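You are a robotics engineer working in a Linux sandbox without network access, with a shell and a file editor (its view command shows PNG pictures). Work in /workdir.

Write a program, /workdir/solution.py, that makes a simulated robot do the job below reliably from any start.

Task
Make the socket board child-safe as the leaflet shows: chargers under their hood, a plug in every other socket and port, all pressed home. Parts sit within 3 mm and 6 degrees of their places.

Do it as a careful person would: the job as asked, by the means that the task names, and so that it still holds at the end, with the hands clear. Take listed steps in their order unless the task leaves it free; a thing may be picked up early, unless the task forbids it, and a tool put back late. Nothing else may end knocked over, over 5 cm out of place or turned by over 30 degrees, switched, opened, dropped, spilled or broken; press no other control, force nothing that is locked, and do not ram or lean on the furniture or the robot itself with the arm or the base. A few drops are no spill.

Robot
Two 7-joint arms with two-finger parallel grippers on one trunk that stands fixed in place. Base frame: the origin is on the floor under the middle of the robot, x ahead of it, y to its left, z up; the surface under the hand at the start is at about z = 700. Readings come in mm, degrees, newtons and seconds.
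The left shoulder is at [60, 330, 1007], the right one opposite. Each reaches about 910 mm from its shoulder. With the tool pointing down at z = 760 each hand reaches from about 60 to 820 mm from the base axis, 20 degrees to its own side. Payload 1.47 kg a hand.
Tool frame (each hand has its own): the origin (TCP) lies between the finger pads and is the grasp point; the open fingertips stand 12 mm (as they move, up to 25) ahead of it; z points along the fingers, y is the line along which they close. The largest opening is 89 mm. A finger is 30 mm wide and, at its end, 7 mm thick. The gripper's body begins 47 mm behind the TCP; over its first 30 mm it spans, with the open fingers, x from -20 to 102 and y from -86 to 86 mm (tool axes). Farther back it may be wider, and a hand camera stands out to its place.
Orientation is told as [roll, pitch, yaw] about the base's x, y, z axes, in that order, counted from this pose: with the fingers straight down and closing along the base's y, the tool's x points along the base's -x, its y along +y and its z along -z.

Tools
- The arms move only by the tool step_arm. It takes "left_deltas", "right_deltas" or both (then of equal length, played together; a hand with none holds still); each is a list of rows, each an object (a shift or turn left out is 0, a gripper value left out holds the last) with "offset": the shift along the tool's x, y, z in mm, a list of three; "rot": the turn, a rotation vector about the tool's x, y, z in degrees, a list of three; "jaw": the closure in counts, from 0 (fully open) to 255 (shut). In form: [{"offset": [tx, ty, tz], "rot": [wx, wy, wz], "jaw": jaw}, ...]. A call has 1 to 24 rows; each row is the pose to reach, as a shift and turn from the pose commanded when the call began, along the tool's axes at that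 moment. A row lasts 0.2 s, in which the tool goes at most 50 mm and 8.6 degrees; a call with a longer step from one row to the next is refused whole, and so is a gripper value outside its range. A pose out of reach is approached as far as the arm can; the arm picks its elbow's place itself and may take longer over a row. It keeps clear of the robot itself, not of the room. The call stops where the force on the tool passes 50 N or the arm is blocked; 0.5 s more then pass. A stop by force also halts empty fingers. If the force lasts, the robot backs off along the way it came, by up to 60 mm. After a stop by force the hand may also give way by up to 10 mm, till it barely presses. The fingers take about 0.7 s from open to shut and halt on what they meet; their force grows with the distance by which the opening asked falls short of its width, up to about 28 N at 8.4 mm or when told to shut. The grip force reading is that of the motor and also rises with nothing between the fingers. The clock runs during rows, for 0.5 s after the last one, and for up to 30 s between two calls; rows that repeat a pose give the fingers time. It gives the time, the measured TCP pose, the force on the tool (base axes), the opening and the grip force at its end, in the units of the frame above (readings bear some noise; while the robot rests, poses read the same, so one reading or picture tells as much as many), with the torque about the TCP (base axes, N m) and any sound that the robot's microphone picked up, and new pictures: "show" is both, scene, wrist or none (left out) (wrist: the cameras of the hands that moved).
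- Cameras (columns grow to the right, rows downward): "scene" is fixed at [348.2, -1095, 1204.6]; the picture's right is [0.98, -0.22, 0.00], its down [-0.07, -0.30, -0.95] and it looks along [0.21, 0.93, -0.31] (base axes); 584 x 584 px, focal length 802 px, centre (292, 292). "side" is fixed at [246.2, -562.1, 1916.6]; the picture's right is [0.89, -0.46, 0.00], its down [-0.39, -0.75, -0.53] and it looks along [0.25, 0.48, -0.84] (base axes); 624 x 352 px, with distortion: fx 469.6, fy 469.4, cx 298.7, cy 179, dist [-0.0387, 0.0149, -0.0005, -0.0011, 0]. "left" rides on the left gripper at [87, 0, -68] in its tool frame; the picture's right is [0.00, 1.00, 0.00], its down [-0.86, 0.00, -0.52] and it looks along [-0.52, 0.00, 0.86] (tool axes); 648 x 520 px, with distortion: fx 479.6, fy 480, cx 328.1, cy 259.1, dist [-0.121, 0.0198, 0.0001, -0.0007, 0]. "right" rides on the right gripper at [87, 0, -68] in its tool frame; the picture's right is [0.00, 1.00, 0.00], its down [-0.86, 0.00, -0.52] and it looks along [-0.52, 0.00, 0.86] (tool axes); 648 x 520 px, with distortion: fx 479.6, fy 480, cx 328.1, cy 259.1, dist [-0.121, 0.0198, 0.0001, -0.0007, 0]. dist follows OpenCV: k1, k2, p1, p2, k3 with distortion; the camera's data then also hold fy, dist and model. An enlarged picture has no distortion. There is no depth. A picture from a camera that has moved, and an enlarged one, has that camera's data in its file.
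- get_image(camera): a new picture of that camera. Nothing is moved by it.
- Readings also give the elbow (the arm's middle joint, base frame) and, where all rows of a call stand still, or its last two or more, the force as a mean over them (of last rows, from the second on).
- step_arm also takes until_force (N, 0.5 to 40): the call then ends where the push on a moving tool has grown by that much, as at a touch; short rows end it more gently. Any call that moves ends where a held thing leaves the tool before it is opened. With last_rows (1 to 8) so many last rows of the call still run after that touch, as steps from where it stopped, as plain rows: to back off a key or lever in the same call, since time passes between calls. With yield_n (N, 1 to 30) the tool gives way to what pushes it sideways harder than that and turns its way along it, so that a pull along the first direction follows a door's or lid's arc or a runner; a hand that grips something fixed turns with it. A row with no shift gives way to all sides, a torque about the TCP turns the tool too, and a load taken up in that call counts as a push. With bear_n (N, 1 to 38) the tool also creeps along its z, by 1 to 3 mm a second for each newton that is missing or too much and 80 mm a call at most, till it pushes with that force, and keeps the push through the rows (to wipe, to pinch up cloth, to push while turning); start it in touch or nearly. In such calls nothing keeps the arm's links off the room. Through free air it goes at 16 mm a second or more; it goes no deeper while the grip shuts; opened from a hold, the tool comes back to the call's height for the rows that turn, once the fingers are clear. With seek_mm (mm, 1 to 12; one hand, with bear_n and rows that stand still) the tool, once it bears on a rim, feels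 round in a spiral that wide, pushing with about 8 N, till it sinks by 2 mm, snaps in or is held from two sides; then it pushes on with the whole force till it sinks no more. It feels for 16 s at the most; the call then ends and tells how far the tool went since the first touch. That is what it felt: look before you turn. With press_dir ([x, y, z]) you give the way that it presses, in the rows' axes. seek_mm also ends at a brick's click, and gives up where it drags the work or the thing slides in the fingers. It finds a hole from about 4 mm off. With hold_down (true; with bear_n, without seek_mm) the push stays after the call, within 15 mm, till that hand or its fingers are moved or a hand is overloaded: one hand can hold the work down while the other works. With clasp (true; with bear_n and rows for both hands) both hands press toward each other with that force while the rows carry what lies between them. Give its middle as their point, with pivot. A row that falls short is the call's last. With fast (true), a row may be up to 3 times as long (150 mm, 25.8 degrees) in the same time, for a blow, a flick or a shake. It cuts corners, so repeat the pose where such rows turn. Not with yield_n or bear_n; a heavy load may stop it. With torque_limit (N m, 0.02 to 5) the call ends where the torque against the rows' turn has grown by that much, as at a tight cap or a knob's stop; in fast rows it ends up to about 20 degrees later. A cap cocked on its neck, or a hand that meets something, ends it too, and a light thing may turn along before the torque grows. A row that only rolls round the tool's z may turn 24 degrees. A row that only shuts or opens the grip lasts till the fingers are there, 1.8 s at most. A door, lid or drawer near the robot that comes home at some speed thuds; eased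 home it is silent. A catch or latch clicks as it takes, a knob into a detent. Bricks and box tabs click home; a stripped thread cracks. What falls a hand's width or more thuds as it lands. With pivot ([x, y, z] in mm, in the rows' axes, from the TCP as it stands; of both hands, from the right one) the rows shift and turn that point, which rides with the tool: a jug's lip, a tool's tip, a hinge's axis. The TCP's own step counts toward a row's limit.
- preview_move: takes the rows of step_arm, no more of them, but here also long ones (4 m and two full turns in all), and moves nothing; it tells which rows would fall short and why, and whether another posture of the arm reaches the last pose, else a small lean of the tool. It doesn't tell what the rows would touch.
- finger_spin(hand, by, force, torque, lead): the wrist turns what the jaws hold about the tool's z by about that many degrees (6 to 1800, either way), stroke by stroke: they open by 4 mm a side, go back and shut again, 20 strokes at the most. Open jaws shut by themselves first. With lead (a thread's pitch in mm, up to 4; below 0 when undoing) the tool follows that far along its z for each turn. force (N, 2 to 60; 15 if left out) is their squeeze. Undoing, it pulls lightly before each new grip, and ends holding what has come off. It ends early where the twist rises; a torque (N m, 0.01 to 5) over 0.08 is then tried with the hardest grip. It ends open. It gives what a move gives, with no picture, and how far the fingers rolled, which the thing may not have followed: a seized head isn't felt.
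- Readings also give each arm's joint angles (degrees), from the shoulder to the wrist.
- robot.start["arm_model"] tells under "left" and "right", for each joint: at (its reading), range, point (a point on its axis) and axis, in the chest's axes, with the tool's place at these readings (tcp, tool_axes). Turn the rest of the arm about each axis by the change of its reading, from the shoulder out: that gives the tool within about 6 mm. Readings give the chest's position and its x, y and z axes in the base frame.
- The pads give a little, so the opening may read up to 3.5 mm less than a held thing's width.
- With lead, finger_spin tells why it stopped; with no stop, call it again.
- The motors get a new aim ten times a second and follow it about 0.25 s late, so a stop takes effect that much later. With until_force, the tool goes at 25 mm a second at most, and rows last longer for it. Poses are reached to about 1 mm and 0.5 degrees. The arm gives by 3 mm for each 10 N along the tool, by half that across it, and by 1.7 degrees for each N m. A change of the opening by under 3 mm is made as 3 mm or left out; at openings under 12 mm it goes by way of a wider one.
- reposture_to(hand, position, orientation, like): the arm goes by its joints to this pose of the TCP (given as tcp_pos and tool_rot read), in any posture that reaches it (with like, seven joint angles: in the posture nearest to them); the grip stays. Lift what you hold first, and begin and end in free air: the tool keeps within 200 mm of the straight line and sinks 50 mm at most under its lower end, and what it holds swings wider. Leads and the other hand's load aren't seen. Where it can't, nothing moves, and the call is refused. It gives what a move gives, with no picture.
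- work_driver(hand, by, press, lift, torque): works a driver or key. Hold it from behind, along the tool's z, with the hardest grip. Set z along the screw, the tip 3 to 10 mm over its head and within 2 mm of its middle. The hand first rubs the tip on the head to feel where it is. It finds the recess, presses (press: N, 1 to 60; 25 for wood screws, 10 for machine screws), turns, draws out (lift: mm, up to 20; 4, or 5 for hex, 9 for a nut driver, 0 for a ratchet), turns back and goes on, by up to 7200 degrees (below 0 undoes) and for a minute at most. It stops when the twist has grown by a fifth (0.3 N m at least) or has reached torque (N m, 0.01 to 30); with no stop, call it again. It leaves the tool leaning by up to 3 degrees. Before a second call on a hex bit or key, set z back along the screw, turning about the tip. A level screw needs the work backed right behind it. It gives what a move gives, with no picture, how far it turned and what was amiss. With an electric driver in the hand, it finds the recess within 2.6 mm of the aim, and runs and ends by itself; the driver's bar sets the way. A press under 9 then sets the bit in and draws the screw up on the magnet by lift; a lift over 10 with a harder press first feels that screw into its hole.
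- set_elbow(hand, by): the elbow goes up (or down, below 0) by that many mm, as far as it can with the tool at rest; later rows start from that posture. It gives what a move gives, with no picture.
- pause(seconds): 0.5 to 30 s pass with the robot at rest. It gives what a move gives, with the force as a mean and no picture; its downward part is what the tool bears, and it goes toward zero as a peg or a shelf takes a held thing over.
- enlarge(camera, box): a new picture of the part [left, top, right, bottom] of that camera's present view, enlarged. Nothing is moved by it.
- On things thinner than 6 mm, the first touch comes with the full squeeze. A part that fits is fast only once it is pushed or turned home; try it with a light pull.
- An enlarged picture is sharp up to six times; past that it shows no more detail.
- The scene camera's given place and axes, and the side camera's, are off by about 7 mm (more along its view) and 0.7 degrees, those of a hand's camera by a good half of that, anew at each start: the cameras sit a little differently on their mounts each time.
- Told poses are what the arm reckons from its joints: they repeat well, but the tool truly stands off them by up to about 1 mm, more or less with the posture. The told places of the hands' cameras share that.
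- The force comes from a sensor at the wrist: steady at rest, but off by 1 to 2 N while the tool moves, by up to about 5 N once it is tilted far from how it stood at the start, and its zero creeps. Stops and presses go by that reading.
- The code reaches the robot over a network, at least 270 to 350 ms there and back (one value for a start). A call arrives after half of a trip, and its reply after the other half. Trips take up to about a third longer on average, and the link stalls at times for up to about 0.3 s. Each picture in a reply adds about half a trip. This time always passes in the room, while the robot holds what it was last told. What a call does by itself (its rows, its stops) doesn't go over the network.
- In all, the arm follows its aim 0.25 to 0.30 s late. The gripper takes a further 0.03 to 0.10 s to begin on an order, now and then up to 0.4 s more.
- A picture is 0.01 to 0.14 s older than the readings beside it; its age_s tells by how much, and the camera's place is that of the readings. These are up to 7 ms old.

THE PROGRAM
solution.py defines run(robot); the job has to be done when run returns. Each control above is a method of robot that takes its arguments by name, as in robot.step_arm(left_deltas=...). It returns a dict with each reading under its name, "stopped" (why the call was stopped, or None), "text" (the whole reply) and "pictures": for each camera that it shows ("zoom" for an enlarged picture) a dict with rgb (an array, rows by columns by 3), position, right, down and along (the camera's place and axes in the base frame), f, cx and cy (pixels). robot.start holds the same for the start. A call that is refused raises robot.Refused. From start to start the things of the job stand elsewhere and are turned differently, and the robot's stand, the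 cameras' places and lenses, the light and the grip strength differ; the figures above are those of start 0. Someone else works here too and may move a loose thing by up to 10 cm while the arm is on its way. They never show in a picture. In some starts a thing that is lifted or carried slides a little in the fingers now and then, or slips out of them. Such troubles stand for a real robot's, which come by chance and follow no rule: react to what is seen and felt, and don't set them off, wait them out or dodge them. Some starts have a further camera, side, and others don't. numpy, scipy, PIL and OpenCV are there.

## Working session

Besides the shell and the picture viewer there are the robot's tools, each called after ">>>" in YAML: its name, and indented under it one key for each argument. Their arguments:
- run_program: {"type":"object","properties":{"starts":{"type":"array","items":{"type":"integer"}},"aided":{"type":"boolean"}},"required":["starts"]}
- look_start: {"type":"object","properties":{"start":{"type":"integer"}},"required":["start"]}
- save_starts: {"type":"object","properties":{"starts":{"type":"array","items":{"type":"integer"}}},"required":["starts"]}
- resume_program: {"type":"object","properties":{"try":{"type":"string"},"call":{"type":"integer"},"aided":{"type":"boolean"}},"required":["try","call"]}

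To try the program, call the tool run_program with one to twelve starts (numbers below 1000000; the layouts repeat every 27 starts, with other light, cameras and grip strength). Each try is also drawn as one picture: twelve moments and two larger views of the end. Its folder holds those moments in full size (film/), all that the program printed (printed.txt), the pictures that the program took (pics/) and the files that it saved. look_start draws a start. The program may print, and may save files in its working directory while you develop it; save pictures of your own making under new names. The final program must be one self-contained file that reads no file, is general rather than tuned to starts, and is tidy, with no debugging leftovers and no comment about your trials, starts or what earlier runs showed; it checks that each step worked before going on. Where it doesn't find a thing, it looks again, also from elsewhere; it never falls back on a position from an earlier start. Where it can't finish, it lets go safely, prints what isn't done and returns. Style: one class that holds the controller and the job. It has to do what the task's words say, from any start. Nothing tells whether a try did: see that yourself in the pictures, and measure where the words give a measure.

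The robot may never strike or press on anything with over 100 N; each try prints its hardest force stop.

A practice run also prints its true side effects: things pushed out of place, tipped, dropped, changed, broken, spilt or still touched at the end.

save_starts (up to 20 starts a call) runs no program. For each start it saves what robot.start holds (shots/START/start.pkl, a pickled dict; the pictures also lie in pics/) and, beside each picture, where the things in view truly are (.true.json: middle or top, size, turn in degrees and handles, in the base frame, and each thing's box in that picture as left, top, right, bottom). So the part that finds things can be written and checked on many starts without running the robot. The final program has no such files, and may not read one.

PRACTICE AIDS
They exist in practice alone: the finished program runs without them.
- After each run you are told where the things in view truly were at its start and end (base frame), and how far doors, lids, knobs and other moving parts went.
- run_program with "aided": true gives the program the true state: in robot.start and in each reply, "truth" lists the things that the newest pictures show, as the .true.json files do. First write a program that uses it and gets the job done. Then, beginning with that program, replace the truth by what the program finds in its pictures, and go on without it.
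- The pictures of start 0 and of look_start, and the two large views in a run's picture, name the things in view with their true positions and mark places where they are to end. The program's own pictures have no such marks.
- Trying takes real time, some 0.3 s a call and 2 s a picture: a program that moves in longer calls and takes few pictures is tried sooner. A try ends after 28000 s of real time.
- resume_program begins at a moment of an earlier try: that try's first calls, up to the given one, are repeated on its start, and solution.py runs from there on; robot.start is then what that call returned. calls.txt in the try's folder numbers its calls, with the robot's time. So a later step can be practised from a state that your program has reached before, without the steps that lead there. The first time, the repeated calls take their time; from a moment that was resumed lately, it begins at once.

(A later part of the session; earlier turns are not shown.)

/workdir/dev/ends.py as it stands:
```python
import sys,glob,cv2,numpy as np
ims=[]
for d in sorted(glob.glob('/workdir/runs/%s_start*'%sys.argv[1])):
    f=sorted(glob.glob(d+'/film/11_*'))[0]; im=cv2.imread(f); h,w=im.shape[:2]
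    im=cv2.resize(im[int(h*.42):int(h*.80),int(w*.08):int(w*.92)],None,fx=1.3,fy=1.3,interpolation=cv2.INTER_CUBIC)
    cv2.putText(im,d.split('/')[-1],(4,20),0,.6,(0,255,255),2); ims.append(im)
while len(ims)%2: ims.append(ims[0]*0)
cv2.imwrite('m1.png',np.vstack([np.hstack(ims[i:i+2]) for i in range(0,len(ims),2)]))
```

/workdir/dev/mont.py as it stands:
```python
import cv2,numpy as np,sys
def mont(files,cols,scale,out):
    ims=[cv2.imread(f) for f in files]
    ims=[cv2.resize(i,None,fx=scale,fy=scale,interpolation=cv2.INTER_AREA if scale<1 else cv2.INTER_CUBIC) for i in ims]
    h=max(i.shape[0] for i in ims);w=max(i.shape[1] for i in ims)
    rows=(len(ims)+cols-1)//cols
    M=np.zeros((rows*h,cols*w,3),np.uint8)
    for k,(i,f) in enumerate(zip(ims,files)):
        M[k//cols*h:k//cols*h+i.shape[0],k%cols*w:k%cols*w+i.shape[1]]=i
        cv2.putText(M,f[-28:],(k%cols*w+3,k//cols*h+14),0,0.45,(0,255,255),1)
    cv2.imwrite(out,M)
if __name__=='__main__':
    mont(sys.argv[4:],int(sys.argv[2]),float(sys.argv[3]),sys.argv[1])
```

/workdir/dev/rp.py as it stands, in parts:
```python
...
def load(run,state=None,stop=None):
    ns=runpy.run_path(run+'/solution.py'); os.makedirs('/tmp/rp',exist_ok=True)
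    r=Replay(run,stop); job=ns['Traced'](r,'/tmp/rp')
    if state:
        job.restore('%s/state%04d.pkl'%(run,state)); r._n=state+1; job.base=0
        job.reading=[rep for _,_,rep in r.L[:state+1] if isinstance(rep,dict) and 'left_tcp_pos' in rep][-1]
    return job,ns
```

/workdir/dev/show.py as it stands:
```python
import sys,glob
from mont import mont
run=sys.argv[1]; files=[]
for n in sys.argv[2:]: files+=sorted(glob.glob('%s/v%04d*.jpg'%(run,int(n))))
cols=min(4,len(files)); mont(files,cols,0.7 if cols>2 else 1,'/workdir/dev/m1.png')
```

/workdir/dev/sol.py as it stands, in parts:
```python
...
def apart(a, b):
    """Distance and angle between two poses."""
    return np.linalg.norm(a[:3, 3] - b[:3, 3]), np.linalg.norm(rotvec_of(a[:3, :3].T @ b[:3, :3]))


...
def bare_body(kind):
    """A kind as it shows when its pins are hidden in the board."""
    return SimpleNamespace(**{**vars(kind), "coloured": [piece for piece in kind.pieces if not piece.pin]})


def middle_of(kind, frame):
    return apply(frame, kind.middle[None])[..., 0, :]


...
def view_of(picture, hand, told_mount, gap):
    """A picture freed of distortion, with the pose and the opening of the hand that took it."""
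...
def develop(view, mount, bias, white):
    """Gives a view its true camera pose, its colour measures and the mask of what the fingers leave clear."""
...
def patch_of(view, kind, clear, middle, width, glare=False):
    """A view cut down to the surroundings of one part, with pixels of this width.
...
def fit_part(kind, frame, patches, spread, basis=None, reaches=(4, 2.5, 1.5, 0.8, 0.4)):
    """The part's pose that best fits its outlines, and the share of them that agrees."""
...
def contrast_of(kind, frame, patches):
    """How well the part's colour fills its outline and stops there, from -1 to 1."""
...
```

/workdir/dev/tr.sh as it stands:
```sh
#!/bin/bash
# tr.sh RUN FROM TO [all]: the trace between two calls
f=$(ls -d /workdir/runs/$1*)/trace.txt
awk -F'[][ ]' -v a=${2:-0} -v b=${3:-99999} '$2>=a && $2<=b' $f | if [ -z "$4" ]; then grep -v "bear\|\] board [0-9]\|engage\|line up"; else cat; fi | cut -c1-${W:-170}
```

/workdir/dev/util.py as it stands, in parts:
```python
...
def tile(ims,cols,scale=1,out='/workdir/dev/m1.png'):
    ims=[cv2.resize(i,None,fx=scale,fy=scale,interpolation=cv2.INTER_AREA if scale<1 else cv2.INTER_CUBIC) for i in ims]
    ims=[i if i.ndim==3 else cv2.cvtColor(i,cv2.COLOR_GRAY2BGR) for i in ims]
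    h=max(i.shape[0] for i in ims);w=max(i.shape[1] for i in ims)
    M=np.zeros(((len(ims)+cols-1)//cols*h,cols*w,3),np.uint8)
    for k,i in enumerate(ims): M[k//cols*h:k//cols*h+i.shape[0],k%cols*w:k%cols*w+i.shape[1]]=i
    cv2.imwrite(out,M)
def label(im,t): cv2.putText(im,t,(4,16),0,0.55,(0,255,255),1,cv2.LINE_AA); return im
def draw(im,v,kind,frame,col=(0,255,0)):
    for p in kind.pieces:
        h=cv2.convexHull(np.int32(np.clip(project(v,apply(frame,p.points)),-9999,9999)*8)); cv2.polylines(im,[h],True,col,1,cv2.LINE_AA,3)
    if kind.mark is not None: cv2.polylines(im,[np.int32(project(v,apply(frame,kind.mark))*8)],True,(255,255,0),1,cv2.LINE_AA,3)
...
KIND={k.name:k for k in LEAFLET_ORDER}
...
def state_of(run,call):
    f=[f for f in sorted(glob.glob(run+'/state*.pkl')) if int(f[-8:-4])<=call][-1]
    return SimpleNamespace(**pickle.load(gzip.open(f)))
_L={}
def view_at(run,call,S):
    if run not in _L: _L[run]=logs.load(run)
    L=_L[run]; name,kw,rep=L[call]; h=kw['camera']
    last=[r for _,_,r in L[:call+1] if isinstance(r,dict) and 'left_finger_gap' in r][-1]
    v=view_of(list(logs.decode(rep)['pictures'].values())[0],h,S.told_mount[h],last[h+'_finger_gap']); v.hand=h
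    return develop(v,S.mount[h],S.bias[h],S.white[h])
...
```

View /workdir/dev/m1.png

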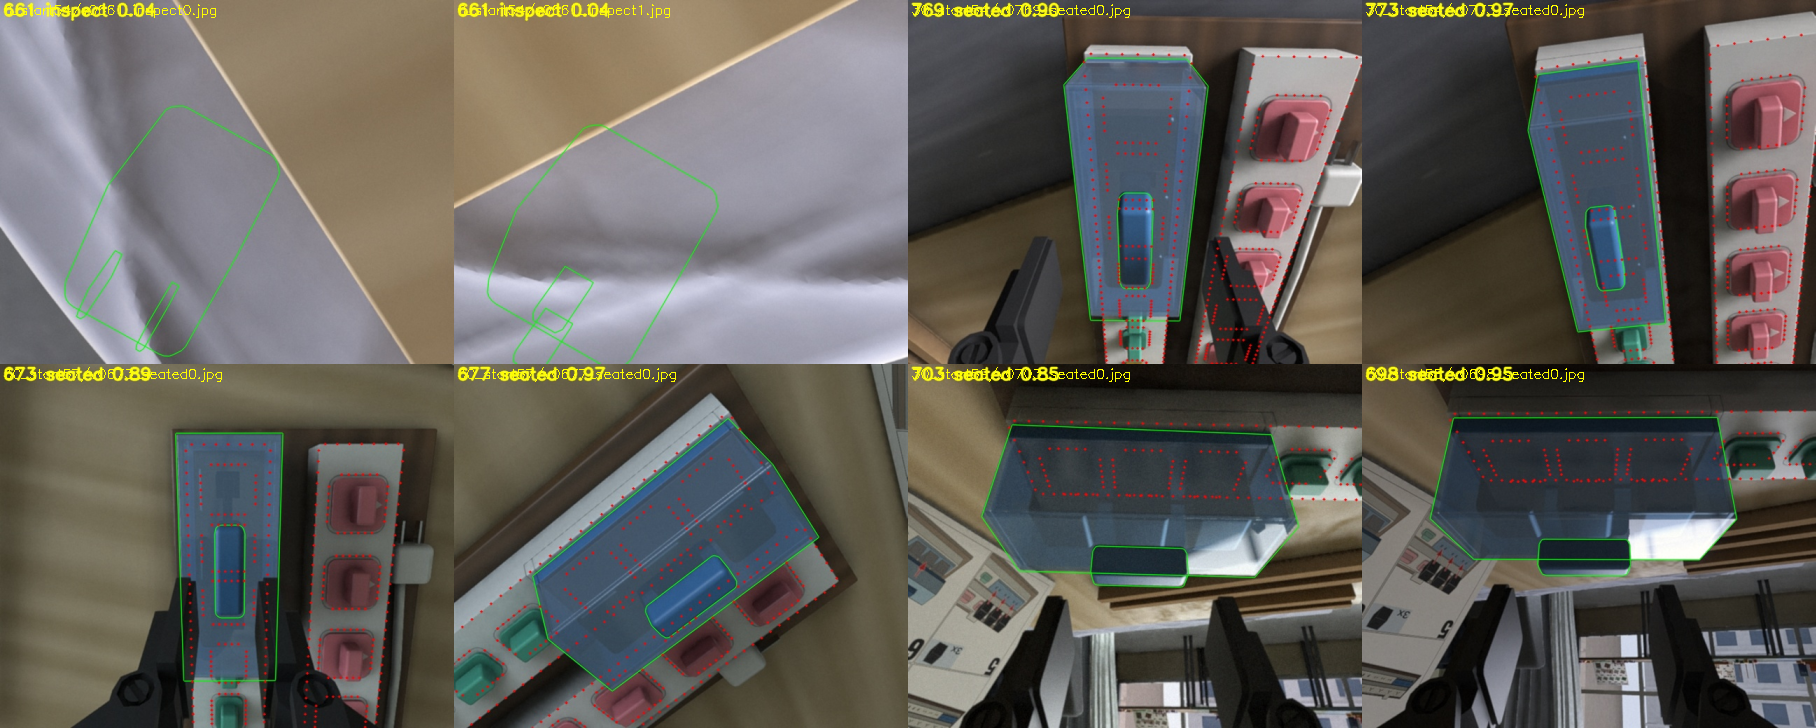

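```bash
cd /workdir/dev && bash tr.sh 030_start59 678 705 all | cut -c1-190; python - <<'EOF'
from util import *
ims=[]
for run,c in (('030_start59',703),('030_start58',698)):
    run='/workdir/runs/'+run; S=state_of(run,c); v=view_at(run,c,S); im=np.uint8(np.clip((v.rgb[:,:,::-1]/255)**0.55*255,0,255)); ims.append(im[20:220])
tile(ims,1,2.2)
EOF
```

```text
[678 1097] board 0.76 29/1 [-0.02, 0.15, -0.17] [0.01, -0.0, 0.0]
[679 1097] in hand hood [673.7, -8.7, 798.4] tilt 1 yaw 156 share 0.93 moved [-0.7, 0.0, 0.1] [-0.0, 0.8, -0.1]
[679 1097] board 0.79 34/0 [-0.02, -0.06, 0.01] [-0.0, 0.0, 0.0]
[679 1097] line up 0.7 0.9
[681 1103] bear 3.4 [-0.7, 0.4, -0.0] [0.4, 0.0, 8.0] None
[681 1103] engage [-0.6, -0.5, 0.7] [0.4, 0.0, 8.0]
[682 1104] bear -4.9 [-0.7, 0.3, 0.3] [0.3, 0.3, 3.9] None
[683 1122] engage [-0.4, -2.6, 0.2] [-1.4, 2.2, 7.4]
[684 1123] bear -4.5 [0.4, -0.1, -0.7] [-0.5, 0.6, 2.9] None
[686 1125] in hand hood [672.8, -8.2, 804.6] tilt 1 yaw 156 share 0.93 moved [-0.3, -0.1, -0.2] [-0.3, -0.4, 0.1]
[688 1127] board lost
[689 1127] in hand hood [673.3, -8.3, 797.4] tilt 1 yaw 156 share 0.94 moved [0.1, 0.0, -0.0] [0.1, -0.1, -0.0]
[689 1127] board 0.68 27/1 [0.01, -0.06, 0.01] [-0.0, 0.0, 0.0]
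[689 1127] line up 0.5 0.3
[691 1132] bear 2.9 [-0.0, -0.6, 0.0] [-0.6, -0.5, 9.5] None
[691 1132] engage [-0.9, 0.1, 0.5] [-0.6, -0.5, 9.5]
[692 1134] bear -6.0 [0.2, -0.5, 0.0] [-1.4, -1.2, 4.6] None
[693 1135] bear -2.5 [0.2, -0.0, 0.2] [-0.2, 0.1, 1.7] None
[694 1143] STOP stopped in row 1 (right hand): it sank and bears again, or is held from two sides; the commanded pose is now the measured one [ 0.2 -0.4  1.6]
[694 1143] engage [0.3, -1.1, -5.5] [-0.3, -0.5, 2.6]
[695 1145] bear 5.6 [0.1, -0.2, -0.2] [-0.3, 0.1, 7.9] None
[696 1146] bear 5.6 [-0.3, 0.0, -0.3] [0.2, 0.3, 12.8] None
[697 1148] HEARD snap
[697 1148] bear 5.6 [-0.0, 0.2, 0.3] [0.1, 0.0, 17.7] snap
[698 1150] bear -11.7 [-0.3, -0.0, 0.3] [-1.3, -0.5, 5.8] None
[699 1151] bear -3.4 [-0.3, -0.1, 0.3] [-0.9, 0.0, 3.5] None
[702 1154] board 0.91 70/4 [0.08, -0.19, -0.04] [-0.0, -0.01, 0.09]
[703 1154] board 0.95 74/6 [0.03, 0.04, -0.0] [-0.0, -0.0, 0.0]
[703 1154] seated hood [672.8, -7.9, 786.3] tilt 1 yaw 155 share 0.85 [0.06, 0.27, 1.71]
[704 1160] straighten right [ 24.  32.  -1.  96.  36.  34. 110.]
```

View /workdir/dev/m1.png

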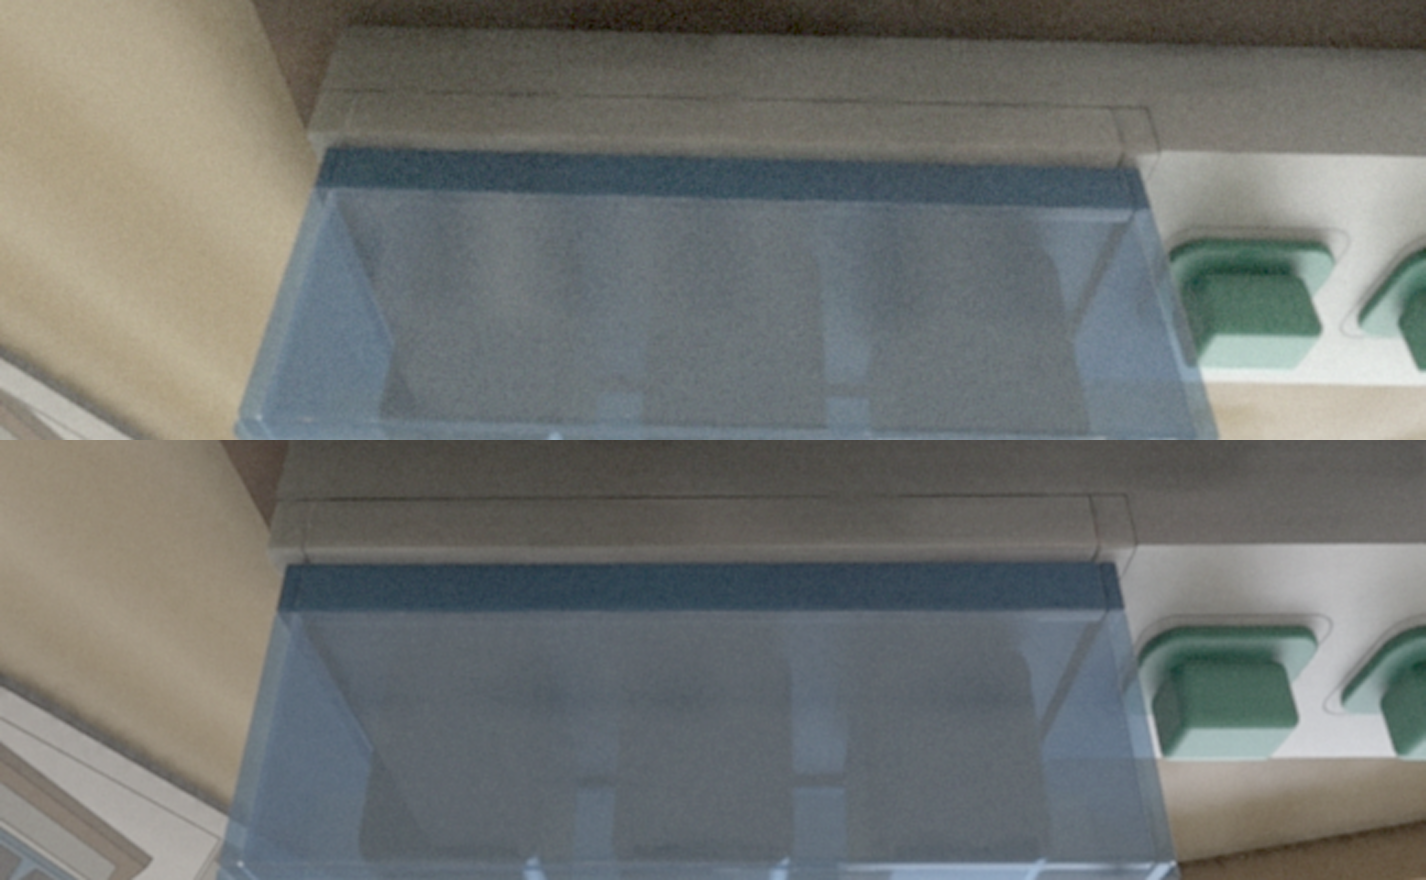

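>>> run_program:
  starts: [60,61,64,65,67,72]

```text
start 60: the program ran to its end; ended at 1362 s after 855 calls; force stops 0; side effects: none; picture: runs/031_start60/film.png
truly, at the start (base frame, mm): socket board middle [578.0, -37.0, 740.0], turned -86.0 degrees; wall charger middle [536.0, 355.0, 747.0], turned -90.0 degrees; wall charger middle [600.0, 355.0, 747.0], turned -90.0 degrees; wall charger middle [664.0, 355.0, 747.0], turned -90.0 degrees; three-pin safety plug middle [771.0, 338.0, 732.0], turned -88.0 degrees; three-pin safety plug middle [846.0, 311.0, 732.0], turned 164.0 degrees; three-pin safety plug middle [573.0, 488.0, 717.0], turned 97.0 degrees; three-pin safety plug middle [765.0, 174.0, 732.0], turned -128.0 degrees; three-pin safety plug middle [839.0, 174.0, 732.0], turned -123.0 degrees; three-pin safety plug middle [695.0, 447.0, 717.0], turned 72.0 degrees; two-pin safety plug middle [550.0, -295.0, 735.0], turned -90.0 degrees; two-pin safety plug middle [605.0, -295.0, 735.0], turned -90.0 degrees; two-pin safety plug middle [660.0, -295.0, 735.0], turned -90.0 degrees; port plug middle [541.0, -370.0, 738.0], turned -90.0 degrees; port plug middle [587.0, -370.0, 738.0], turned -90.0 degrees; port plug middle [633.0, -370.0, 738.0], turned -90.0 degrees
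truly, at the end (base frame, mm): socket board middle [567.0, -35.0, 740.0], turned -87.0 degrees; wall charger middle [506.0, 54.0, 776.0], turned -87.0 degrees; wall charger middle [502.0, 132.0, 776.0], turned -87.0 degrees; wall charger middle [504.0, 93.0, 776.0], turned -87.0 degrees; three-pin safety plug middle [593.0, 70.0, 757.0], turned -87.0 degrees; three-pin safety plug middle [601.0, -97.0, 758.0], turned -87.0 degrees; three-pin safety plug middle [604.0, -153.0, 758.0], turned -87.0 degrees; three-pin safety plug middle [596.0, 14.0, 757.0], turned -87.0 degrees; three-pin safety plug middle [591.0, 126.0, 757.0], turned -87.0 degrees; three-pin safety plug middle [599.0, -41.0, 758.0], turned -87.0 degrees; two-pin safety plug middle [513.0, -82.0, 757.0], turned -87.0 degrees; two-pin safety plug middle [510.0, -40.0, 757.0], turned 93.0 degrees; two-pin safety plug middle [508.0, 2.0, 757.0], turned -87.0 degrees; port plug middle [519.0, -215.0, 760.0], turned -87.0 degrees; port plug middle [514.0, -125.0, 760.0], turned -88.0 degrees; port plug middle [516.0, -156.0, 760.0], turned -88.0 degrees
Setback: the fingers did not close on the three-pin plug as planned.
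Setback: the port plug does not go in.
Setback: the move was stopped: stopped in row 3 (right hand): the held thing left the tool; the commanded pose is now the measured one.
All parts are seated.
time 1361.9 calls 856

start 61: the program ran to its end; ended at 1140 s after 732 calls; force stops 0; side effects: none; picture: runs/031_start61/film.png
truly, at the start (base frame, mm): socket board middle [518.0, 66.0, 738.0], turned 156.0 degrees; wall charger middle [536.0, 455.0, 747.0], turned -90.0 degrees; wall charger middle [600.0, 455.0, 747.0], turned -90.0 degrees; wall charger middle [664.0, 455.0, 747.0], turned -90.0 degrees; three-pin safety plug middle [728.0, 435.0, 732.0], turned 34.0 degrees; three-pin safety plug middle [743.0, 513.0, 732.0], turned 5.0 degrees; three-pin safety plug middle [813.0, 228.0, 732.0], turned -140.0 degrees; three-pin safety plug middle [523.0, 310.0, 732.0], turned 30.0 degrees; three-pin safety plug middle [852.0, 399.0, 733.0], turned 90.0 degrees; three-pin safety plug middle [912.0, 388.0, 732.0], turned 68.0 degrees; two-pin safety plug middle [550.0, -195.0, 735.0], turned -90.0 degrees; two-pin safety plug middle [605.0, -195.0, 735.0], turned -90.0 degrees; two-pin safety plug middle [660.0, -195.0, 735.0], turned -90.0 degrees; port plug middle [541.0, -270.0, 738.0], turned -90.0 degrees; port plug middle [587.0, -270.0, 738.0], turned -90.0 degrees; port plug middle [633.0, -270.0, 738.0], turned -90.0 degrees
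truly, at the end (base frame, mm): socket board middle [520.0, 65.0, 738.0], turned 158.0 degrees; wall charger middle [698.0, 54.0, 777.0], turned 158.0 degrees; wall charger middle [662.0, 69.0, 777.0], turned -23.0 degrees; wall charger middle [626.0, 83.0, 777.0], turned -21.0 degrees; three-pin safety plug middle [604.0, -3.0, 756.0], turned 158.0 degrees; three-pin safety plug middle [552.0, 18.0, 756.0], turned 158.0 degrees; three-pin safety plug middle [500.0, 38.0, 755.0], turned 158.0 degrees; three-pin safety plug middle [656.0, -24.0, 757.0], turned 158.0 degrees; three-pin safety plug middle [448.0, 59.0, 755.0], turned 158.0 degrees; three-pin safety plug middle [396.0, 80.0, 754.0], turned 158.0 degrees; two-pin safety plug middle [577.0, 102.0, 757.0], turned -22.0 degrees; two-pin safety plug middle [538.0, 118.0, 756.0], turned -22.0 degrees; two-pin safety plug middle [499.0, 133.0, 756.0], turned -22.0 degrees; port plug middle [459.0, 149.0, 758.0], turned -22.0 degrees; port plug middle [431.0, 160.0, 757.0], turned 158.0 degrees; port plug middle [375.0, 183.0, 757.0], turned -21.0 degrees
All parts are seated.
time 1139.6 calls 733

start 64: the program ran to its end; ended at 1115 s after 688 calls; force stops 0; side effects: none; picture: runs/031_start64/film.png
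truly, at the start (base frame, mm): socket board middle [663.0, -70.0, 740.0], turned -90.0 degrees; wall charger middle [536.0, 305.0, 747.0], turned -90.0 degrees; wall charger middle [600.0, 305.0, 747.0], turned -90.0 degrees; wall charger middle [664.0, 305.0, 747.0], turned -90.0 degrees; three-pin safety plug middle [706.0, 393.0, 717.0], turned 62.0 degrees; three-pin safety plug middle [764.0, 278.0, 732.0], turned 25.0 degrees; three-pin safety plug middle [884.0, 181.0, 732.0], turned -165.0 degrees; three-pin safety plug middle [816.0, 55.0, 732.0], turned -4.0 degrees; three-pin safety plug middle [706.0, 208.0, 735.0], turned 168.0 degrees; three-pin safety plug middle [853.0, 265.0, 732.0], turned -170.0 degrees; two-pin safety plug middle [550.0, -345.0, 735.0], turned -90.0 degrees; two-pin safety plug middle [605.0, -345.0, 735.0], turned -90.0 degrees; two-pin safety plug middle [660.0, -345.0, 735.0], turned -90.0 degrees; port plug middle [541.0, -420.0, 738.0], turned -90.0 degrees; port plug middle [587.0, -420.0, 738.0], turned -90.0 degrees; port plug middle [633.0, -420.0, 738.0], turned -90.0 degrees
truly, at the end (base frame, mm): socket board middle [657.0, -71.0, 740.0], turned -90.0 degrees; wall charger middle [601.0, 99.0, 777.0], turned -90.0 degrees; wall charger middle [601.0, 21.0, 777.0], turned -90.0 degrees; wall charger middle [601.0, 60.0, 777.0], turned -91.0 degrees; three-pin safety plug middle [689.0, 89.0, 757.0], turned -90.0 degrees; three-pin safety plug middle [689.0, -23.0, 757.0], turned -90.0 degrees; three-pin safety plug middle [689.0, -191.0, 757.0], turned -90.0 degrees; three-pin safety plug middle [689.0, -79.0, 757.0], turned -90.0 degrees; three-pin safety plug middle [689.0, 33.0, 757.0], turned -90.0 degrees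; three-pin safety plug middle [689.0, -135.0, 757.0], turned -90.0 degrees; two-pin safety plug middle [601.0, -31.0, 758.0], turned -90.0 degrees; two-pin safety plug middle [601.0, -115.0, 757.0], turned 90.0 degrees; two-pin safety plug middle [601.0, -73.0, 758.0], turned -90.0 degrees; port plug middle [601.0, -249.0, 760.0], turned -89.0 degrees; port plug middle [601.0, -189.0, 760.0], turned -89.0 degrees; port plug middle [601.0, -159.0, 760.0], turned 90.0 degrees
Setback: the move was stopped: stopped in row 11 (left hand): the held thing left the tool; the commanded pose is now the measured one.
All parts are seated.
time 1114.4 calls 689

start 65: the program ran to its end; ended at 1230 s after 737 calls; force stops 0; side effects: none; picture: runs/031_start65/film.png
truly, at the start (base frame, mm): socket board middle [641.0, -74.0, 739.0], turned -173.0 degrees; wall charger middle [536.0, 405.0, 747.0], turned -90.0 degrees; wall charger middle [600.0, 405.0, 747.0], turned -90.0 degrees; wall charger middle [664.0, 405.0, 747.0], turned -90.0 degrees; three-pin safety plug middle [712.0, 498.0, 718.0], turned -10.0 degrees; three-pin safety plug middle [872.0, 307.0, 732.0], turned -173.0 degrees; three-pin safety plug middle [625.0, 145.0, 732.0], turned -5.0 degrees; three-pin safety plug middle [826.0, 422.0, 732.0], turned -72.0 degrees; three-pin safety plug middle [675.0, 543.0, 716.0], turned 145.0 degrees; three-pin safety plug middle [754.0, 374.0, 732.0], turned -53.0 degrees; two-pin safety plug middle [550.0, -245.0, 735.0], turned -90.0 degrees; two-pin safety plug middle [605.0, -245.0, 735.0], turned -90.0 degrees; two-pin safety plug middle [660.0, -245.0, 735.0], turned -90.0 degrees; port plug middle [541.0, -320.0, 738.0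], turned -90.0 degrees; port plug middle [587.0, -320.0, 738.0], turned -90.0 degrees; port plug middle [633.0, -320.0, 738.0], turned -90.0 degrees
truly, at the end (base frame, mm): socket board middle [638.0, -75.0, 739.0], turned -173.0 degrees; wall charger middle [722.0, -7.0, 777.0], turned 7.0 degrees; wall charger middle [761.0, -3.0, 777.0], turned -172.0 degrees; wall charger middle [799.0, 2.0, 777.0], turned 8.0 degrees; three-pin safety plug middle [579.0, -115.0, 756.0], turned -173.0 degrees; three-pin safety plug middle [801.0, -86.0, 757.0], turned -173.0 degrees; three-pin safety plug middle [634.0, -108.0, 756.0], turned -173.0 degrees; three-pin safety plug middle [745.0, -93.0, 757.0], turned -173.0 degrees; three-pin safety plug middle [690.0, -101.0, 756.0], turned -173.0 degrees; three-pin safety plug middle [523.0, -122.0, 755.0], turned -173.0 degrees; two-pin safety plug middle [671.0, -14.0, 757.0], turned 7.0 degrees; two-pin safety plug middle [629.0, -20.0, 756.0], turned 7.0 degrees; two-pin safety plug middle [587.0, -25.0, 756.0], turned 7.0 degrees; port plug middle [544.0, -31.0, 758.0], turned -172.0 degrees; port plug middle [484.0, -38.0, 758.0], turned 8.0 degrees; port plug middle [514.0, -35.0, 758.0], turned 7.0 degrees
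All parts are seated.
time 1230.1 calls 738

start 67: the program ran to its end; ended at 1283 s after 818 calls; force stops 0; side effects: none; picture: runs/031_start67/film.png
truly, at the start (base frame, mm): socket board middle [544.0, -148.0, 739.0], turned 164.0 degrees; wall charger middle [536.0, 305.0, 747.0], turned -90.0 degrees; wall charger middle [600.0, 305.0, 747.0], turned -90.0 degrees; wall charger middle [664.0, 305.0, 747.0], turned -90.0 degrees; three-pin safety plug middle [615.0, 71.0, 732.0], turned -156.0 degrees; three-pin safety plug middle [774.0, 161.0, 731.0], turned -148.0 degrees; three-pin safety plug middle [748.0, 328.0, 732.0], turned -43.0 degrees; three-pin safety plug middle [562.0, 397.0, 717.0], turned 151.0 degrees; three-pin safety plug middle [732.0, 86.0, 732.0], turned 51.0 degrees; three-pin safety plug middle [825.0, 294.0, 732.0], turned -115.0 degrees; two-pin safety plug middle [550.0, -345.0, 735.0], turned -90.0 degrees; two-pin safety plug middle [605.0, -345.0, 735.0], turned -90.0 degrees; two-pin safety plug middle [660.0, -345.0, 735.0], turned -90.0 degrees; port plug middle [541.0, -420.0, 738.0], turned -90.0 degrees; port plug middle [587.0, -420.0, 738.0], turned -90.0 degrees; port plug middle [633.0, -420.0, 738.0], turned -90.0 degrees
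truly, at the end (base frame, mm): socket board middle [539.0, -150.0, 739.0], turned 165.0 degrees; wall charger middle [642.0, -120.0, 777.0], turned -15.0 degrees; wall charger middle [717.0, -140.0, 777.0], turned -15.0 degrees; wall charger middle [680.0, -130.0, 777.0], turned -15.0 degrees; three-pin safety plug middle [685.0, -223.0, 757.0], turned 165.0 degrees; three-pin safety plug middle [631.0, -208.0, 756.0], turned 165.0 degrees; three-pin safety plug middle [469.0, -164.0, 755.0], turned 165.0 degrees; three-pin safety plug middle [523.0, -179.0, 755.0], turned 165.0 degrees; three-pin safety plug middle [415.0, -150.0, 754.0], turned 165.0 degrees; three-pin safety plug middle [577.0, -193.0, 756.0], turned 165.0 degrees; two-pin safety plug middle [592.0, -107.0, 757.0], turned -15.0 degrees; two-pin safety plug middle [551.0, -96.0, 756.0], turned -15.0 degrees; two-pin safety plug middle [511.0, -85.0, 756.0], turned -15.0 degrees; port plug middle [468.0, -73.0, 758.0], turned -15.0 degrees; port plug middle [410.0, -57.0, 757.0], turned -16.0 degrees; port plug middle [439.0, -65.0, 758.0], turned -16.0 degrees
Setback: the three-pin plug is not seen where it was.
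Setback: the three-pin plug is not where it was.
Setback: no free seat can be reached with the charger held so.
All parts are seated.
time 1283.1 calls 819

start 72: the program ran to its end; ended at 1075 s after 695 calls; force stops 0; side effects: none; picture: runs/031_start72/film.png
truly, at the start (base frame, mm): socket board middle [588.0, -60.0, 739.0], turned -158.0 degrees; wall charger middle [536.0, 355.0, 747.0], turned -90.0 degrees; wall charger middle [600.0, 355.0, 747.0], turned -90.0 degrees; wall charger middle [664.0, 355.0, 747.0], turned -90.0 degrees; three-pin safety plug middle [596.0, 308.0, 731.0], turned 52.0 degrees; three-pin safety plug middle [793.0, 356.0, 732.0], turned -122.0 degrees; three-pin safety plug middle [776.0, 162.0, 732.0], turned -115.0 degrees; three-pin safety plug middle [684.0, 449.0, 717.0], turned -89.0 degrees; three-pin safety plug middle [629.0, 186.0, 732.0], turned -22.0 degrees; three-pin safety plug middle [902.0, 266.0, 732.0], turned 8.0 degrees; two-pin safety plug middle [550.0, -295.0, 735.0], turned -90.0 degrees; two-pin safety plug middle [605.0, -295.0, 735.0], turned -90.0 degrees; two-pin safety plug middle [660.0, -295.0, 735.0], turned -90.0 degrees; port plug middle [541.0, -370.0, 738.0], turned -90.0 degrees; port plug middle [587.0, -370.0, 738.0], turned -90.0 degrees; port plug middle [633.0, -370.0, 738.0], turned -90.0 degrees
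truly, at the end (base frame, mm): socket board middle [571.0, -57.0, 739.0], turned -155.0 degrees; wall charger middle [701.0, 66.0, 778.0], turned -155.0 degrees; wall charger middle [665.0, 50.0, 777.0], turned -155.0 degrees; wall charger middle [630.0, 33.0, 777.0], turned -156.0 degrees; three-pin safety plug middle [578.0, -89.0, 756.0], turned -155.0 degrees; three-pin safety plug middle [527.0, -113.0, 756.0], turned -155.0 degrees; three-pin safety plug middle [730.0, -17.0, 757.0], turned -155.0 degrees; three-pin safety plug middle [679.0, -41.0, 757.0], turned -155.0 degrees; three-pin safety plug middle [628.0, -65.0, 756.0], turned -155.0 degrees; three-pin safety plug middle [477.0, -137.0, 755.0], turned -155.0 degrees; two-pin safety plug middle [583.0, 11.0, 756.0], turned 25.0 degrees; two-pin safety plug middle [546.0, -7.0, 756.0], turned 26.0 degrees; two-pin safety plug middle [508.0, -25.0, 756.0], turned 25.0 degrees; port plug middle [468.0, -44.0, 758.0], turned -155.0 degrees; port plug middle [414.0, -70.0, 758.0], turned 26.0 degrees; port plug middle [441.0, -57.0, 758.0], turned 25.0 degrees
All parts are seated.
time 1074.5 calls 696
```

```bash
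cd /workdir/dev && python ends.py 031 && python sm.py 031 2>&1 | grep -E "^#|!!|hood|>R|>N.*>N" | cut -c1-260; python - <<'EOF'
import re
for s in (60,72):
    print(s)
    for l in open('../runs/031_start%d/trace.txt'%s):
        m=re.match(r'\[(\d+) \d+\] board [\d.]+ \S+ \[(.*?)\] \[(.*?)\]',l)
        if m and int(m[1])>50:
            d=eval(m[2])
            if max(abs(d[0]),abs(d[1]))>1.8: print('  ',l.strip())
EOF
```

```text
# 031_start60
49 three i.39/t175 i.45/t177 i.80/t1 L:w12,p0>3 !!@71 the fingers did not close on the three-pin plug as planned!! 
266 three i.89/t179 L:w36,p165>N i.88/t180 R:w36,p112>N i.97/t113 R:w12,p90>N i.92/t59 R:w12,p8>5 snap S0.3/.00 
498 port i.78/t4 R:w13,p0>1 h.95(3,-1|-19)@511 !!@554 the port plug does not go in!! L00331 
773 hood i.91/t90 R:w44,p23>0 STOP@790( hand): the held thing left the tool; the ) !!@790 the move was stopped: stopped in row 3 (right hand): the held thing left the tool; the commanded pose is now the measured one!! L00001 
811 hood i.91/t90 R:w44,p38>0 seek snap S-1.3/.68
# 031_start61
666 hood i.83/t90 R:w56,p90>N i.83/t90 R:w14,p23>0 seek snap S0.7/.91
# 031_start64
194 three i.93/t1 L:w12,p23>N STOP@213( hand): the held thing left the tool; the ) !!@213 the move was stopped: stopped in row 11 (left hand): the held thing left the tool; the commanded pose is now the measured one!! L23431 
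645 hood i.89/t90 R:w44,p30>0 h.00(2,3|0)@670 snap S0.3/.99
# 031_start65
669 hood i.94/t89 R:w56,p90>N i.87/t90 R:w14,p30>0 snap S1.3/.85
# 031_start67
117 three i.90/t1 L:w24,p8>4 b0.00 !!@127 the three-pin plug is not seen where it was!! 
231 three i.00/t62 !!@241 the three-pin plug is not where it was!! L13431 
260 three i.96/t131 L:w36,p142>N i.90/t131 L:w36,p105>N i.94/t60 R:w24,p15>5 snap S0.8/.00 
640 charg i.84/t1 L:w34,p23>1 b0.65 h.79(-3,0|-2)@653 !!@653 no free seat can be reached with the charger held so!! L00011 
738 hood i.92/t90 R:w3,p125>R i.92/t90 L:w56,p90>N i.82/t90 R:w44,p23>0 NOROUTE@795 snap S-0.0/.92
# 031_start72
50 three i.94/t60 L:w39,p60>R i.94/t60 L:w12,p8>3 snap S0.5/.00 
623 hood i.96/t90 R:w56,p90>N i.91/t90 R:w14,p23>0 seek snap S2.6/.86 S-1.1/.97
60
   [530 849] board 0.99 385/83 [-6.36, 1.63, 0.08] [0.0, 0.02, -0.43]
   [543 880] board 1.00 469/102 [5.12, -1.91, -0.06] [-0.01, 0.01, 0.32]
   [569 930] board 0.91 473/195 [-1.84, -4.23, 0.62] [0.16, -0.03, -1.6]
   [836 1324] board 0.91 114/24 [-0.97, -1.94, -1.69] [-0.1, 0.09, 0.09]
   [852 1354] board 0.98 163/8 [-0.11, -1.88, 0.3] [0.09, -0.08, 0.33]
72
   [434 657] board 0.76 114/35 [3.68, -0.75, -0.22] [1.44, 2.1, 0.25]
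   [440 665] board 0.98 306/91 [6.09, -2.07, -0.11] [0.01, 0.08, 0.11]
   [622 945] board 0.99 425/103 [2.46, -1.42, -0.18] [-0.0, 0.0, 1.09]
   [671 1036] board 0.99 197/38 [2.25, -5.51, 0.75] [0.03, 0.1, 1.9]
```

View /workdir/dev/m1.png

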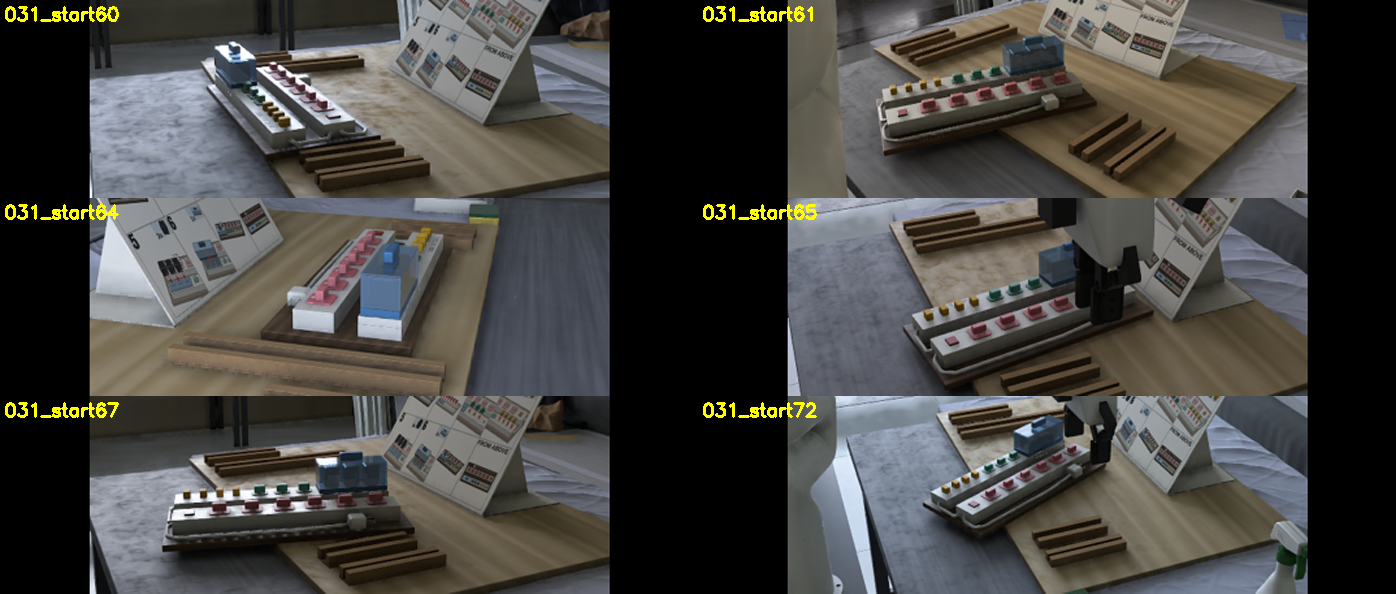

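```bash
cd /workdir/dev && bash tr.sh 031_start60 49 92 | cut -c1-160; W=150 bash tr.sh 031_start60 504 556 all | grep -v "\] board"; python show.py ../runs/031_start60 55 63 67 511 514 517 519 532 
```

```text
[49 78] calibrated 100.0
[49 78] listed [('three', [838, 174, 732]), ('three', [845, 311, 738]), ('three', [765, 174, 732]), ('three', [694, 446, 725]), ('three', [770, 338, 739]), ('th
[49 78] === deliver three-pin plug [577. 487. 741.]
[50 95] straighten right [  1.  17.  52. 111. -40.  62. -78.]
[56 103] inspect three-pin plug [572.2, 487.4, 714.9] tilt 175 yaw 7 share 0.39
[61 113] inspect three-pin plug [572.5, 487.7, 713.8] tilt 177 yaw 7 share 0.45
[64 119] inspect three-pin plug [572.6, 488.1, 720.1] tilt 1 yaw -172 share 0.80
[64 119] plan left w 12.0 skew 0 seat 3 cost 1.0 pitch 0 end [609.8, -42.4, 758.0] tilt 0 tooltilt 0
[67 126] before the grasp three-pin plug [573.4, 487.9, 720.5] tilt 0 yaw -172 share 0.83
[71 134] SETBACK the fingers did not close on the three-pin plug as planned
[71 134] === deliver three-pin plug [694. 446. 725.]
[77 140] inspect three-pin plug [694.2, 446.6, 722.8] tilt 1 yaw 72 share 0.92
[77 140] plan left w 12.0 skew 0 seat 3 cost 1.2 pitch 0 end [609.8, -42.4, 758.0] tilt 0 tooltilt 0
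[80 147] before the grasp three-pin plug [694.6, 447.3, 723.5] tilt 1 yaw 72 share 1.00
[84 153] in hand three-pin plug [693.0, 447.8, 762.9] tilt 1 yaw 72 share 1.00 moved [0.9, 0.0, 0.4] [0.5, 0.4, -0.1]
[90 160] in hand three-pin plug [607.7, -41.9, 805.9] tilt 0 yaw -86 share 1.00 moved [-0.4, 0.1, 0.2] [0.0, 0.2, 0.0]
[504 799] inspect port plug [585.4, -369.9, 741.8] tilt 4 yaw 89 share 0.78
[504 799] plan right w 13.0 skew 0 seat 1 cost 1.5 pitch 0 end [527.1, -159.0, 758.3] tilt 0 tooltilt 0
[507 804] before the grasp port plug [585.4, -369.8, 742.4] tilt 4 yaw 88 share 0.83
[511 810] in hand port plug [586.0, -370.5, 783.7] tilt 19 yaw 87 share 0.95 moved [3.2, 0.8, -1.4] [-0.4, -18.7, 0.5]
[515 814] in hand port plug [527.0, -157.7, 799.3] tilt 0 yaw 93 share 0.94 moved [0.9, 0.3, -1.1] [-0.3, -0.3, 0.5]
[518 817] in hand port plug [525.0, -157.7, 777.7] tilt 2 yaw 94 share 0.92 moved [0.4, -0.0, -0.6] [0.1, -2.3, 0.2]
[518 817] line up 1.2 2.4
[521 819] in hand port plug [525.6, -158.0, 778.2] tilt 0 yaw 94 share 0.96 moved [0.1, 0.0, -0.1] [0.1, -0.2, 0.1]
[521 819] line up 0.6 0.3
[522 823] STOP stopped in row 8 (right hand): the force on the tool changed by as much as was asked; the commanded pose now lies on the row's line, as
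[523 824] bear 5.6 [-0.1, 0.4, 0.1] [-3.4, -1.3, 11.5] None
[523 824] engage [0.0, -1.2, 1.6] [-3.4, -1.3, 11.5]
[524 826] bear -7.4 [-0.0, 0.4, 0.1] [0.2, 0.1, 0.1] None
[525 844] engage [7.2, 1.4, -0.5] [-4.7, 3.3, 5.6]
[526 845] bear -3.2 [-0.1, -0.5, 0.6] [-1.2, 2.6, -0.8] None
[528 847] in hand port plug [526.9, -160.5, 785.9] tilt 1 yaw 94 share 1.00 moved [-0.4, -0.5, 0.3] [0.2, 0.2, -0.2]
[531 849] in hand port plug [526.7, -158.0, 778.3] tilt 0 yaw 94 share 1.00 moved [0.3, -0.1, -0.3] [-0.0, -0.2, 0.1]
[531 849] line up 6.3 0.5
[534 851] in hand port plug [525.7, -152.6, 778.3] tilt 0 yaw 94 share 0.89 moved [0.3, 0.3, -0.5] [0.1, 0.1, -0.0]
[534 851] line up 1.2 0.6
[535 855] STOP stopped in row 7 (right hand): the force on the tool changed by as much as was asked; the commanded pose now lies on the row's line, as
[536 856] bear 5.6 [0.5, -0.3, 0.5] [-3.5, -2.0, 9.6] None
[536 856] engage [-0.7, -0.3, 1.8] [-3.5, -2.0, 9.6]
[537 858] bear -6.0 [-0.1, 0.5, 0.2] [0.3, -1.5, 0.8] None
[538 875] engage [-6.3, 1.0, -0.3] [6.3, 2.1, 7.4]
[539 877] bear -4.5 [-0.7, 0.7, -0.7] [1.9, 1.7, 3.9] None
[541 879] in hand port plug [524.4, -154.4, 783.0] tilt 1 yaw 94 share 0.82 moved [0.0, 0.1, -0.2] [0.1, -0.0, -0.0]
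[544 880] in hand port plug [525.3, -151.2, 778.4] tilt 0 yaw 94 share 0.91 moved [0.2, -0.0, -0.2] [0.0, 0.0, 0.0]
[544 880] line up 6.0 0.2
[547 883] in hand port plug [525.8, -157.4, 777.6] tilt 0 yaw 94 share 0.94 moved [0.0, -0.0, -0.1] [0.0, -0.1, 0.1]
[547 883] line up 1.1 0.2
[548 887] STOP stopped in row 7 (right hand): the force on the tool changed by as much as was asked; the commanded pose now lies on the row's line, as
[549 888] bear 5.6 [0.0, 0.0, 0.0] [-3.6, -1.0, 11.9] None
[549 888] engage [-0.4, 0.3, 1.5] [-3.6, -1.0, 11.9]
[550 890] bear -7.6 [-0.2, 0.6, 0.0] [0.3, -0.3, 0.4] None
[551 907] engage [2.6, 9.0, 0.0] [-5.8, -5.0, 12.0]
[552 909] bear -7.7 [0.7, -0.1, 0.7] [0.4, -3.1, -0.6] None
[554 911] in hand port plug [524.9, -155.3, 787.6] tilt 0 yaw 95 share 0.98 moved [-0.2, 0.0, 0.3] [0.1, -0.6, -0.0]
[554 911] SETBACK the port plug does not go in
```

View /workdir/dev/m1.png

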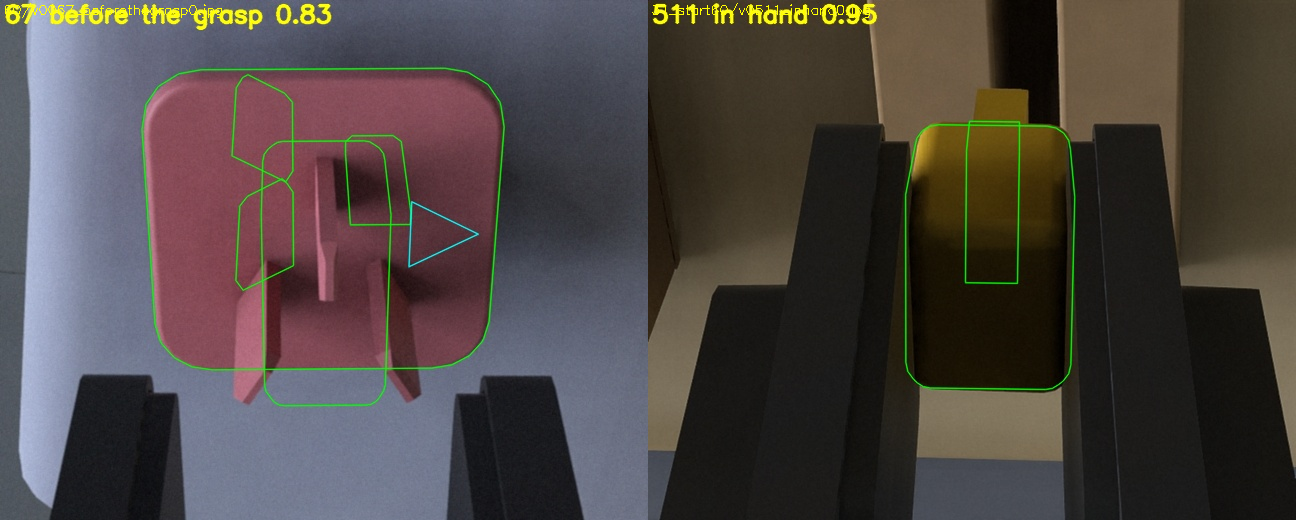

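```bash
cd /workdir/dev && cat > collect_fol.py <<'EOF'
from util import *
import os,util,re
os.makedirs('fol',exist_ok=True)
for run in sorted(glob.glob('/workdir/runs/%s'%sys.argv[1])):
    if not os.path.exists(run+'/follows.pkl'): continue
    util._L.clear(); L=logs.load(run); util._L[run]=L; out=[]
    what={int(m[1]):m[2] for m in (re.match(r'\[(\d+) \d+\] (in hand|before the grasp|seated)',l) for l in open(run+'/trace.txt')) if m}
    with open(run+'/follows.pkl','rb') as f:
        while True:
            try: d=pickle.load(f)
            except EOFError: break
            c=d['call']; S=SimpleNamespace(**d); name,kw,rep=L[c]; h=kw['camera']
            p=list(rep['pictures'].values())[0]
            last=[r for _,_,r in L[:c+1] if isinstance(r,dict) and 'left_finger_gap' in r][-1]
            out.append({**d,'what':what.get(c),'pic':p,'hand':h,'gap':last[h+'_finger_gap']})
    for k in KIND: pickle.dump([d for d in out if d['kind']==k],open('fol/%s_%s.pkl'%(os.path.basename(run),k[:4]),'wb'))
    print(run,len(out),flush=True)
EOF
cat > folutil.py <<'EOF'
from util import *
def fols(kind,what='in hand',pat='*'):
    for f in sorted(glob.glob('/workdir/dev/fol/%s_%s.pkl'%(pat,kind))):
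        for d in pickle.load(open(f,'rb')):
            if d['what']==what:
                d=SimpleNamespace(**d); d.run=f.split('/')[-1][:-9]; d.kind=bare_body(KIND[d.kind]) if d.bare else KIND[d.kind]; yield d
def fview(d):
    v=view_of({**d.pic,'rgb':cv2.imdecode(d.pic['rgb'],1)},d.hand,d.told_mount[d.hand],d.gap)
    v=develop(v,d.mount[d.hand],d.bias[d.hand],d.white[d.hand])
    return v,np.unpackbits(d.clear)[:v.clear.size].reshape(v.clear.shape)
EOF
(python collect_fol.py '02[79]*' & python collect_fol.py '03*'; wait) | wc -l; python collect_insp.py '03*' | wc -l
cat > t34.py <<'EOF'
from folutil import *
ims=[]
for d in fols('port'):
    a=apart(d.result[0],d.frames[0])[1]
    if a>7:
        v,c=fview(d); k=d.kind; p=patch_of(v,k,c,middle_of(k,d.frames[0]),k.radius/170,glare=True)
        f0,s0=fit_part(k,d.frames[0],[p],d.spread,d.basis,(1.5, 1.2, 0.9, 0.6, 0.4, 0.3))
        print(d.run,d.call,'angle %.0f share %.2f contrast %.2f'%(a,d.result[1],contrast_of(k,d.result[0],[p])),'| from expected: angle %.0f share %.2f contrast %.2f'%(apart(f0,d.frames[0])[1],s0,contrast_of(k,f0,[p])))
        im=np.uint8((np.clip(v.rgb[:,:,::-1],0,255)/255)**.6*255).copy(); draw(im,v,k,d.result[0]); draw(im,v,k,d.frames[0],(0,0,255)); ims.append(label(im[40:460,170:480].copy(),'%s %d'%(d.run[-2:],d.call)))
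        e=cv2.applyColorMap(np.uint8((p.evidence+1)*127),cv2.COLORMAP_JET); draw(e,p,k,f0,(255,255,255)); h=e.shape[0]//2; ims.append(e[h-210:h+210,h-155:h+155])
tile(ims,8,0.7)
EOF
python t34.py
```

```text
24
12
027_start46 467 angle 10 share 1.00 contrast 0.94 | from expected: angle 1 share 0.52 contrast 0.81
029_start62 498 angle 21 share 0.93 contrast 0.77 | from expected: angle 2 share 0.73 contrast 0.94
031_start60 511 angle 19 share 0.95 contrast 0.78 | from expected: angle 2 share 0.79 contrast 0.94
031_start72 422 angle 17 share 0.94 contrast 0.81 | from expected: angle 0 share 0.69 contrast 0.91
031_start72 438 angle 21 share 1.00 contrast 0.98 | from expected: angle 1 share 0.79 contrast 0.80
```

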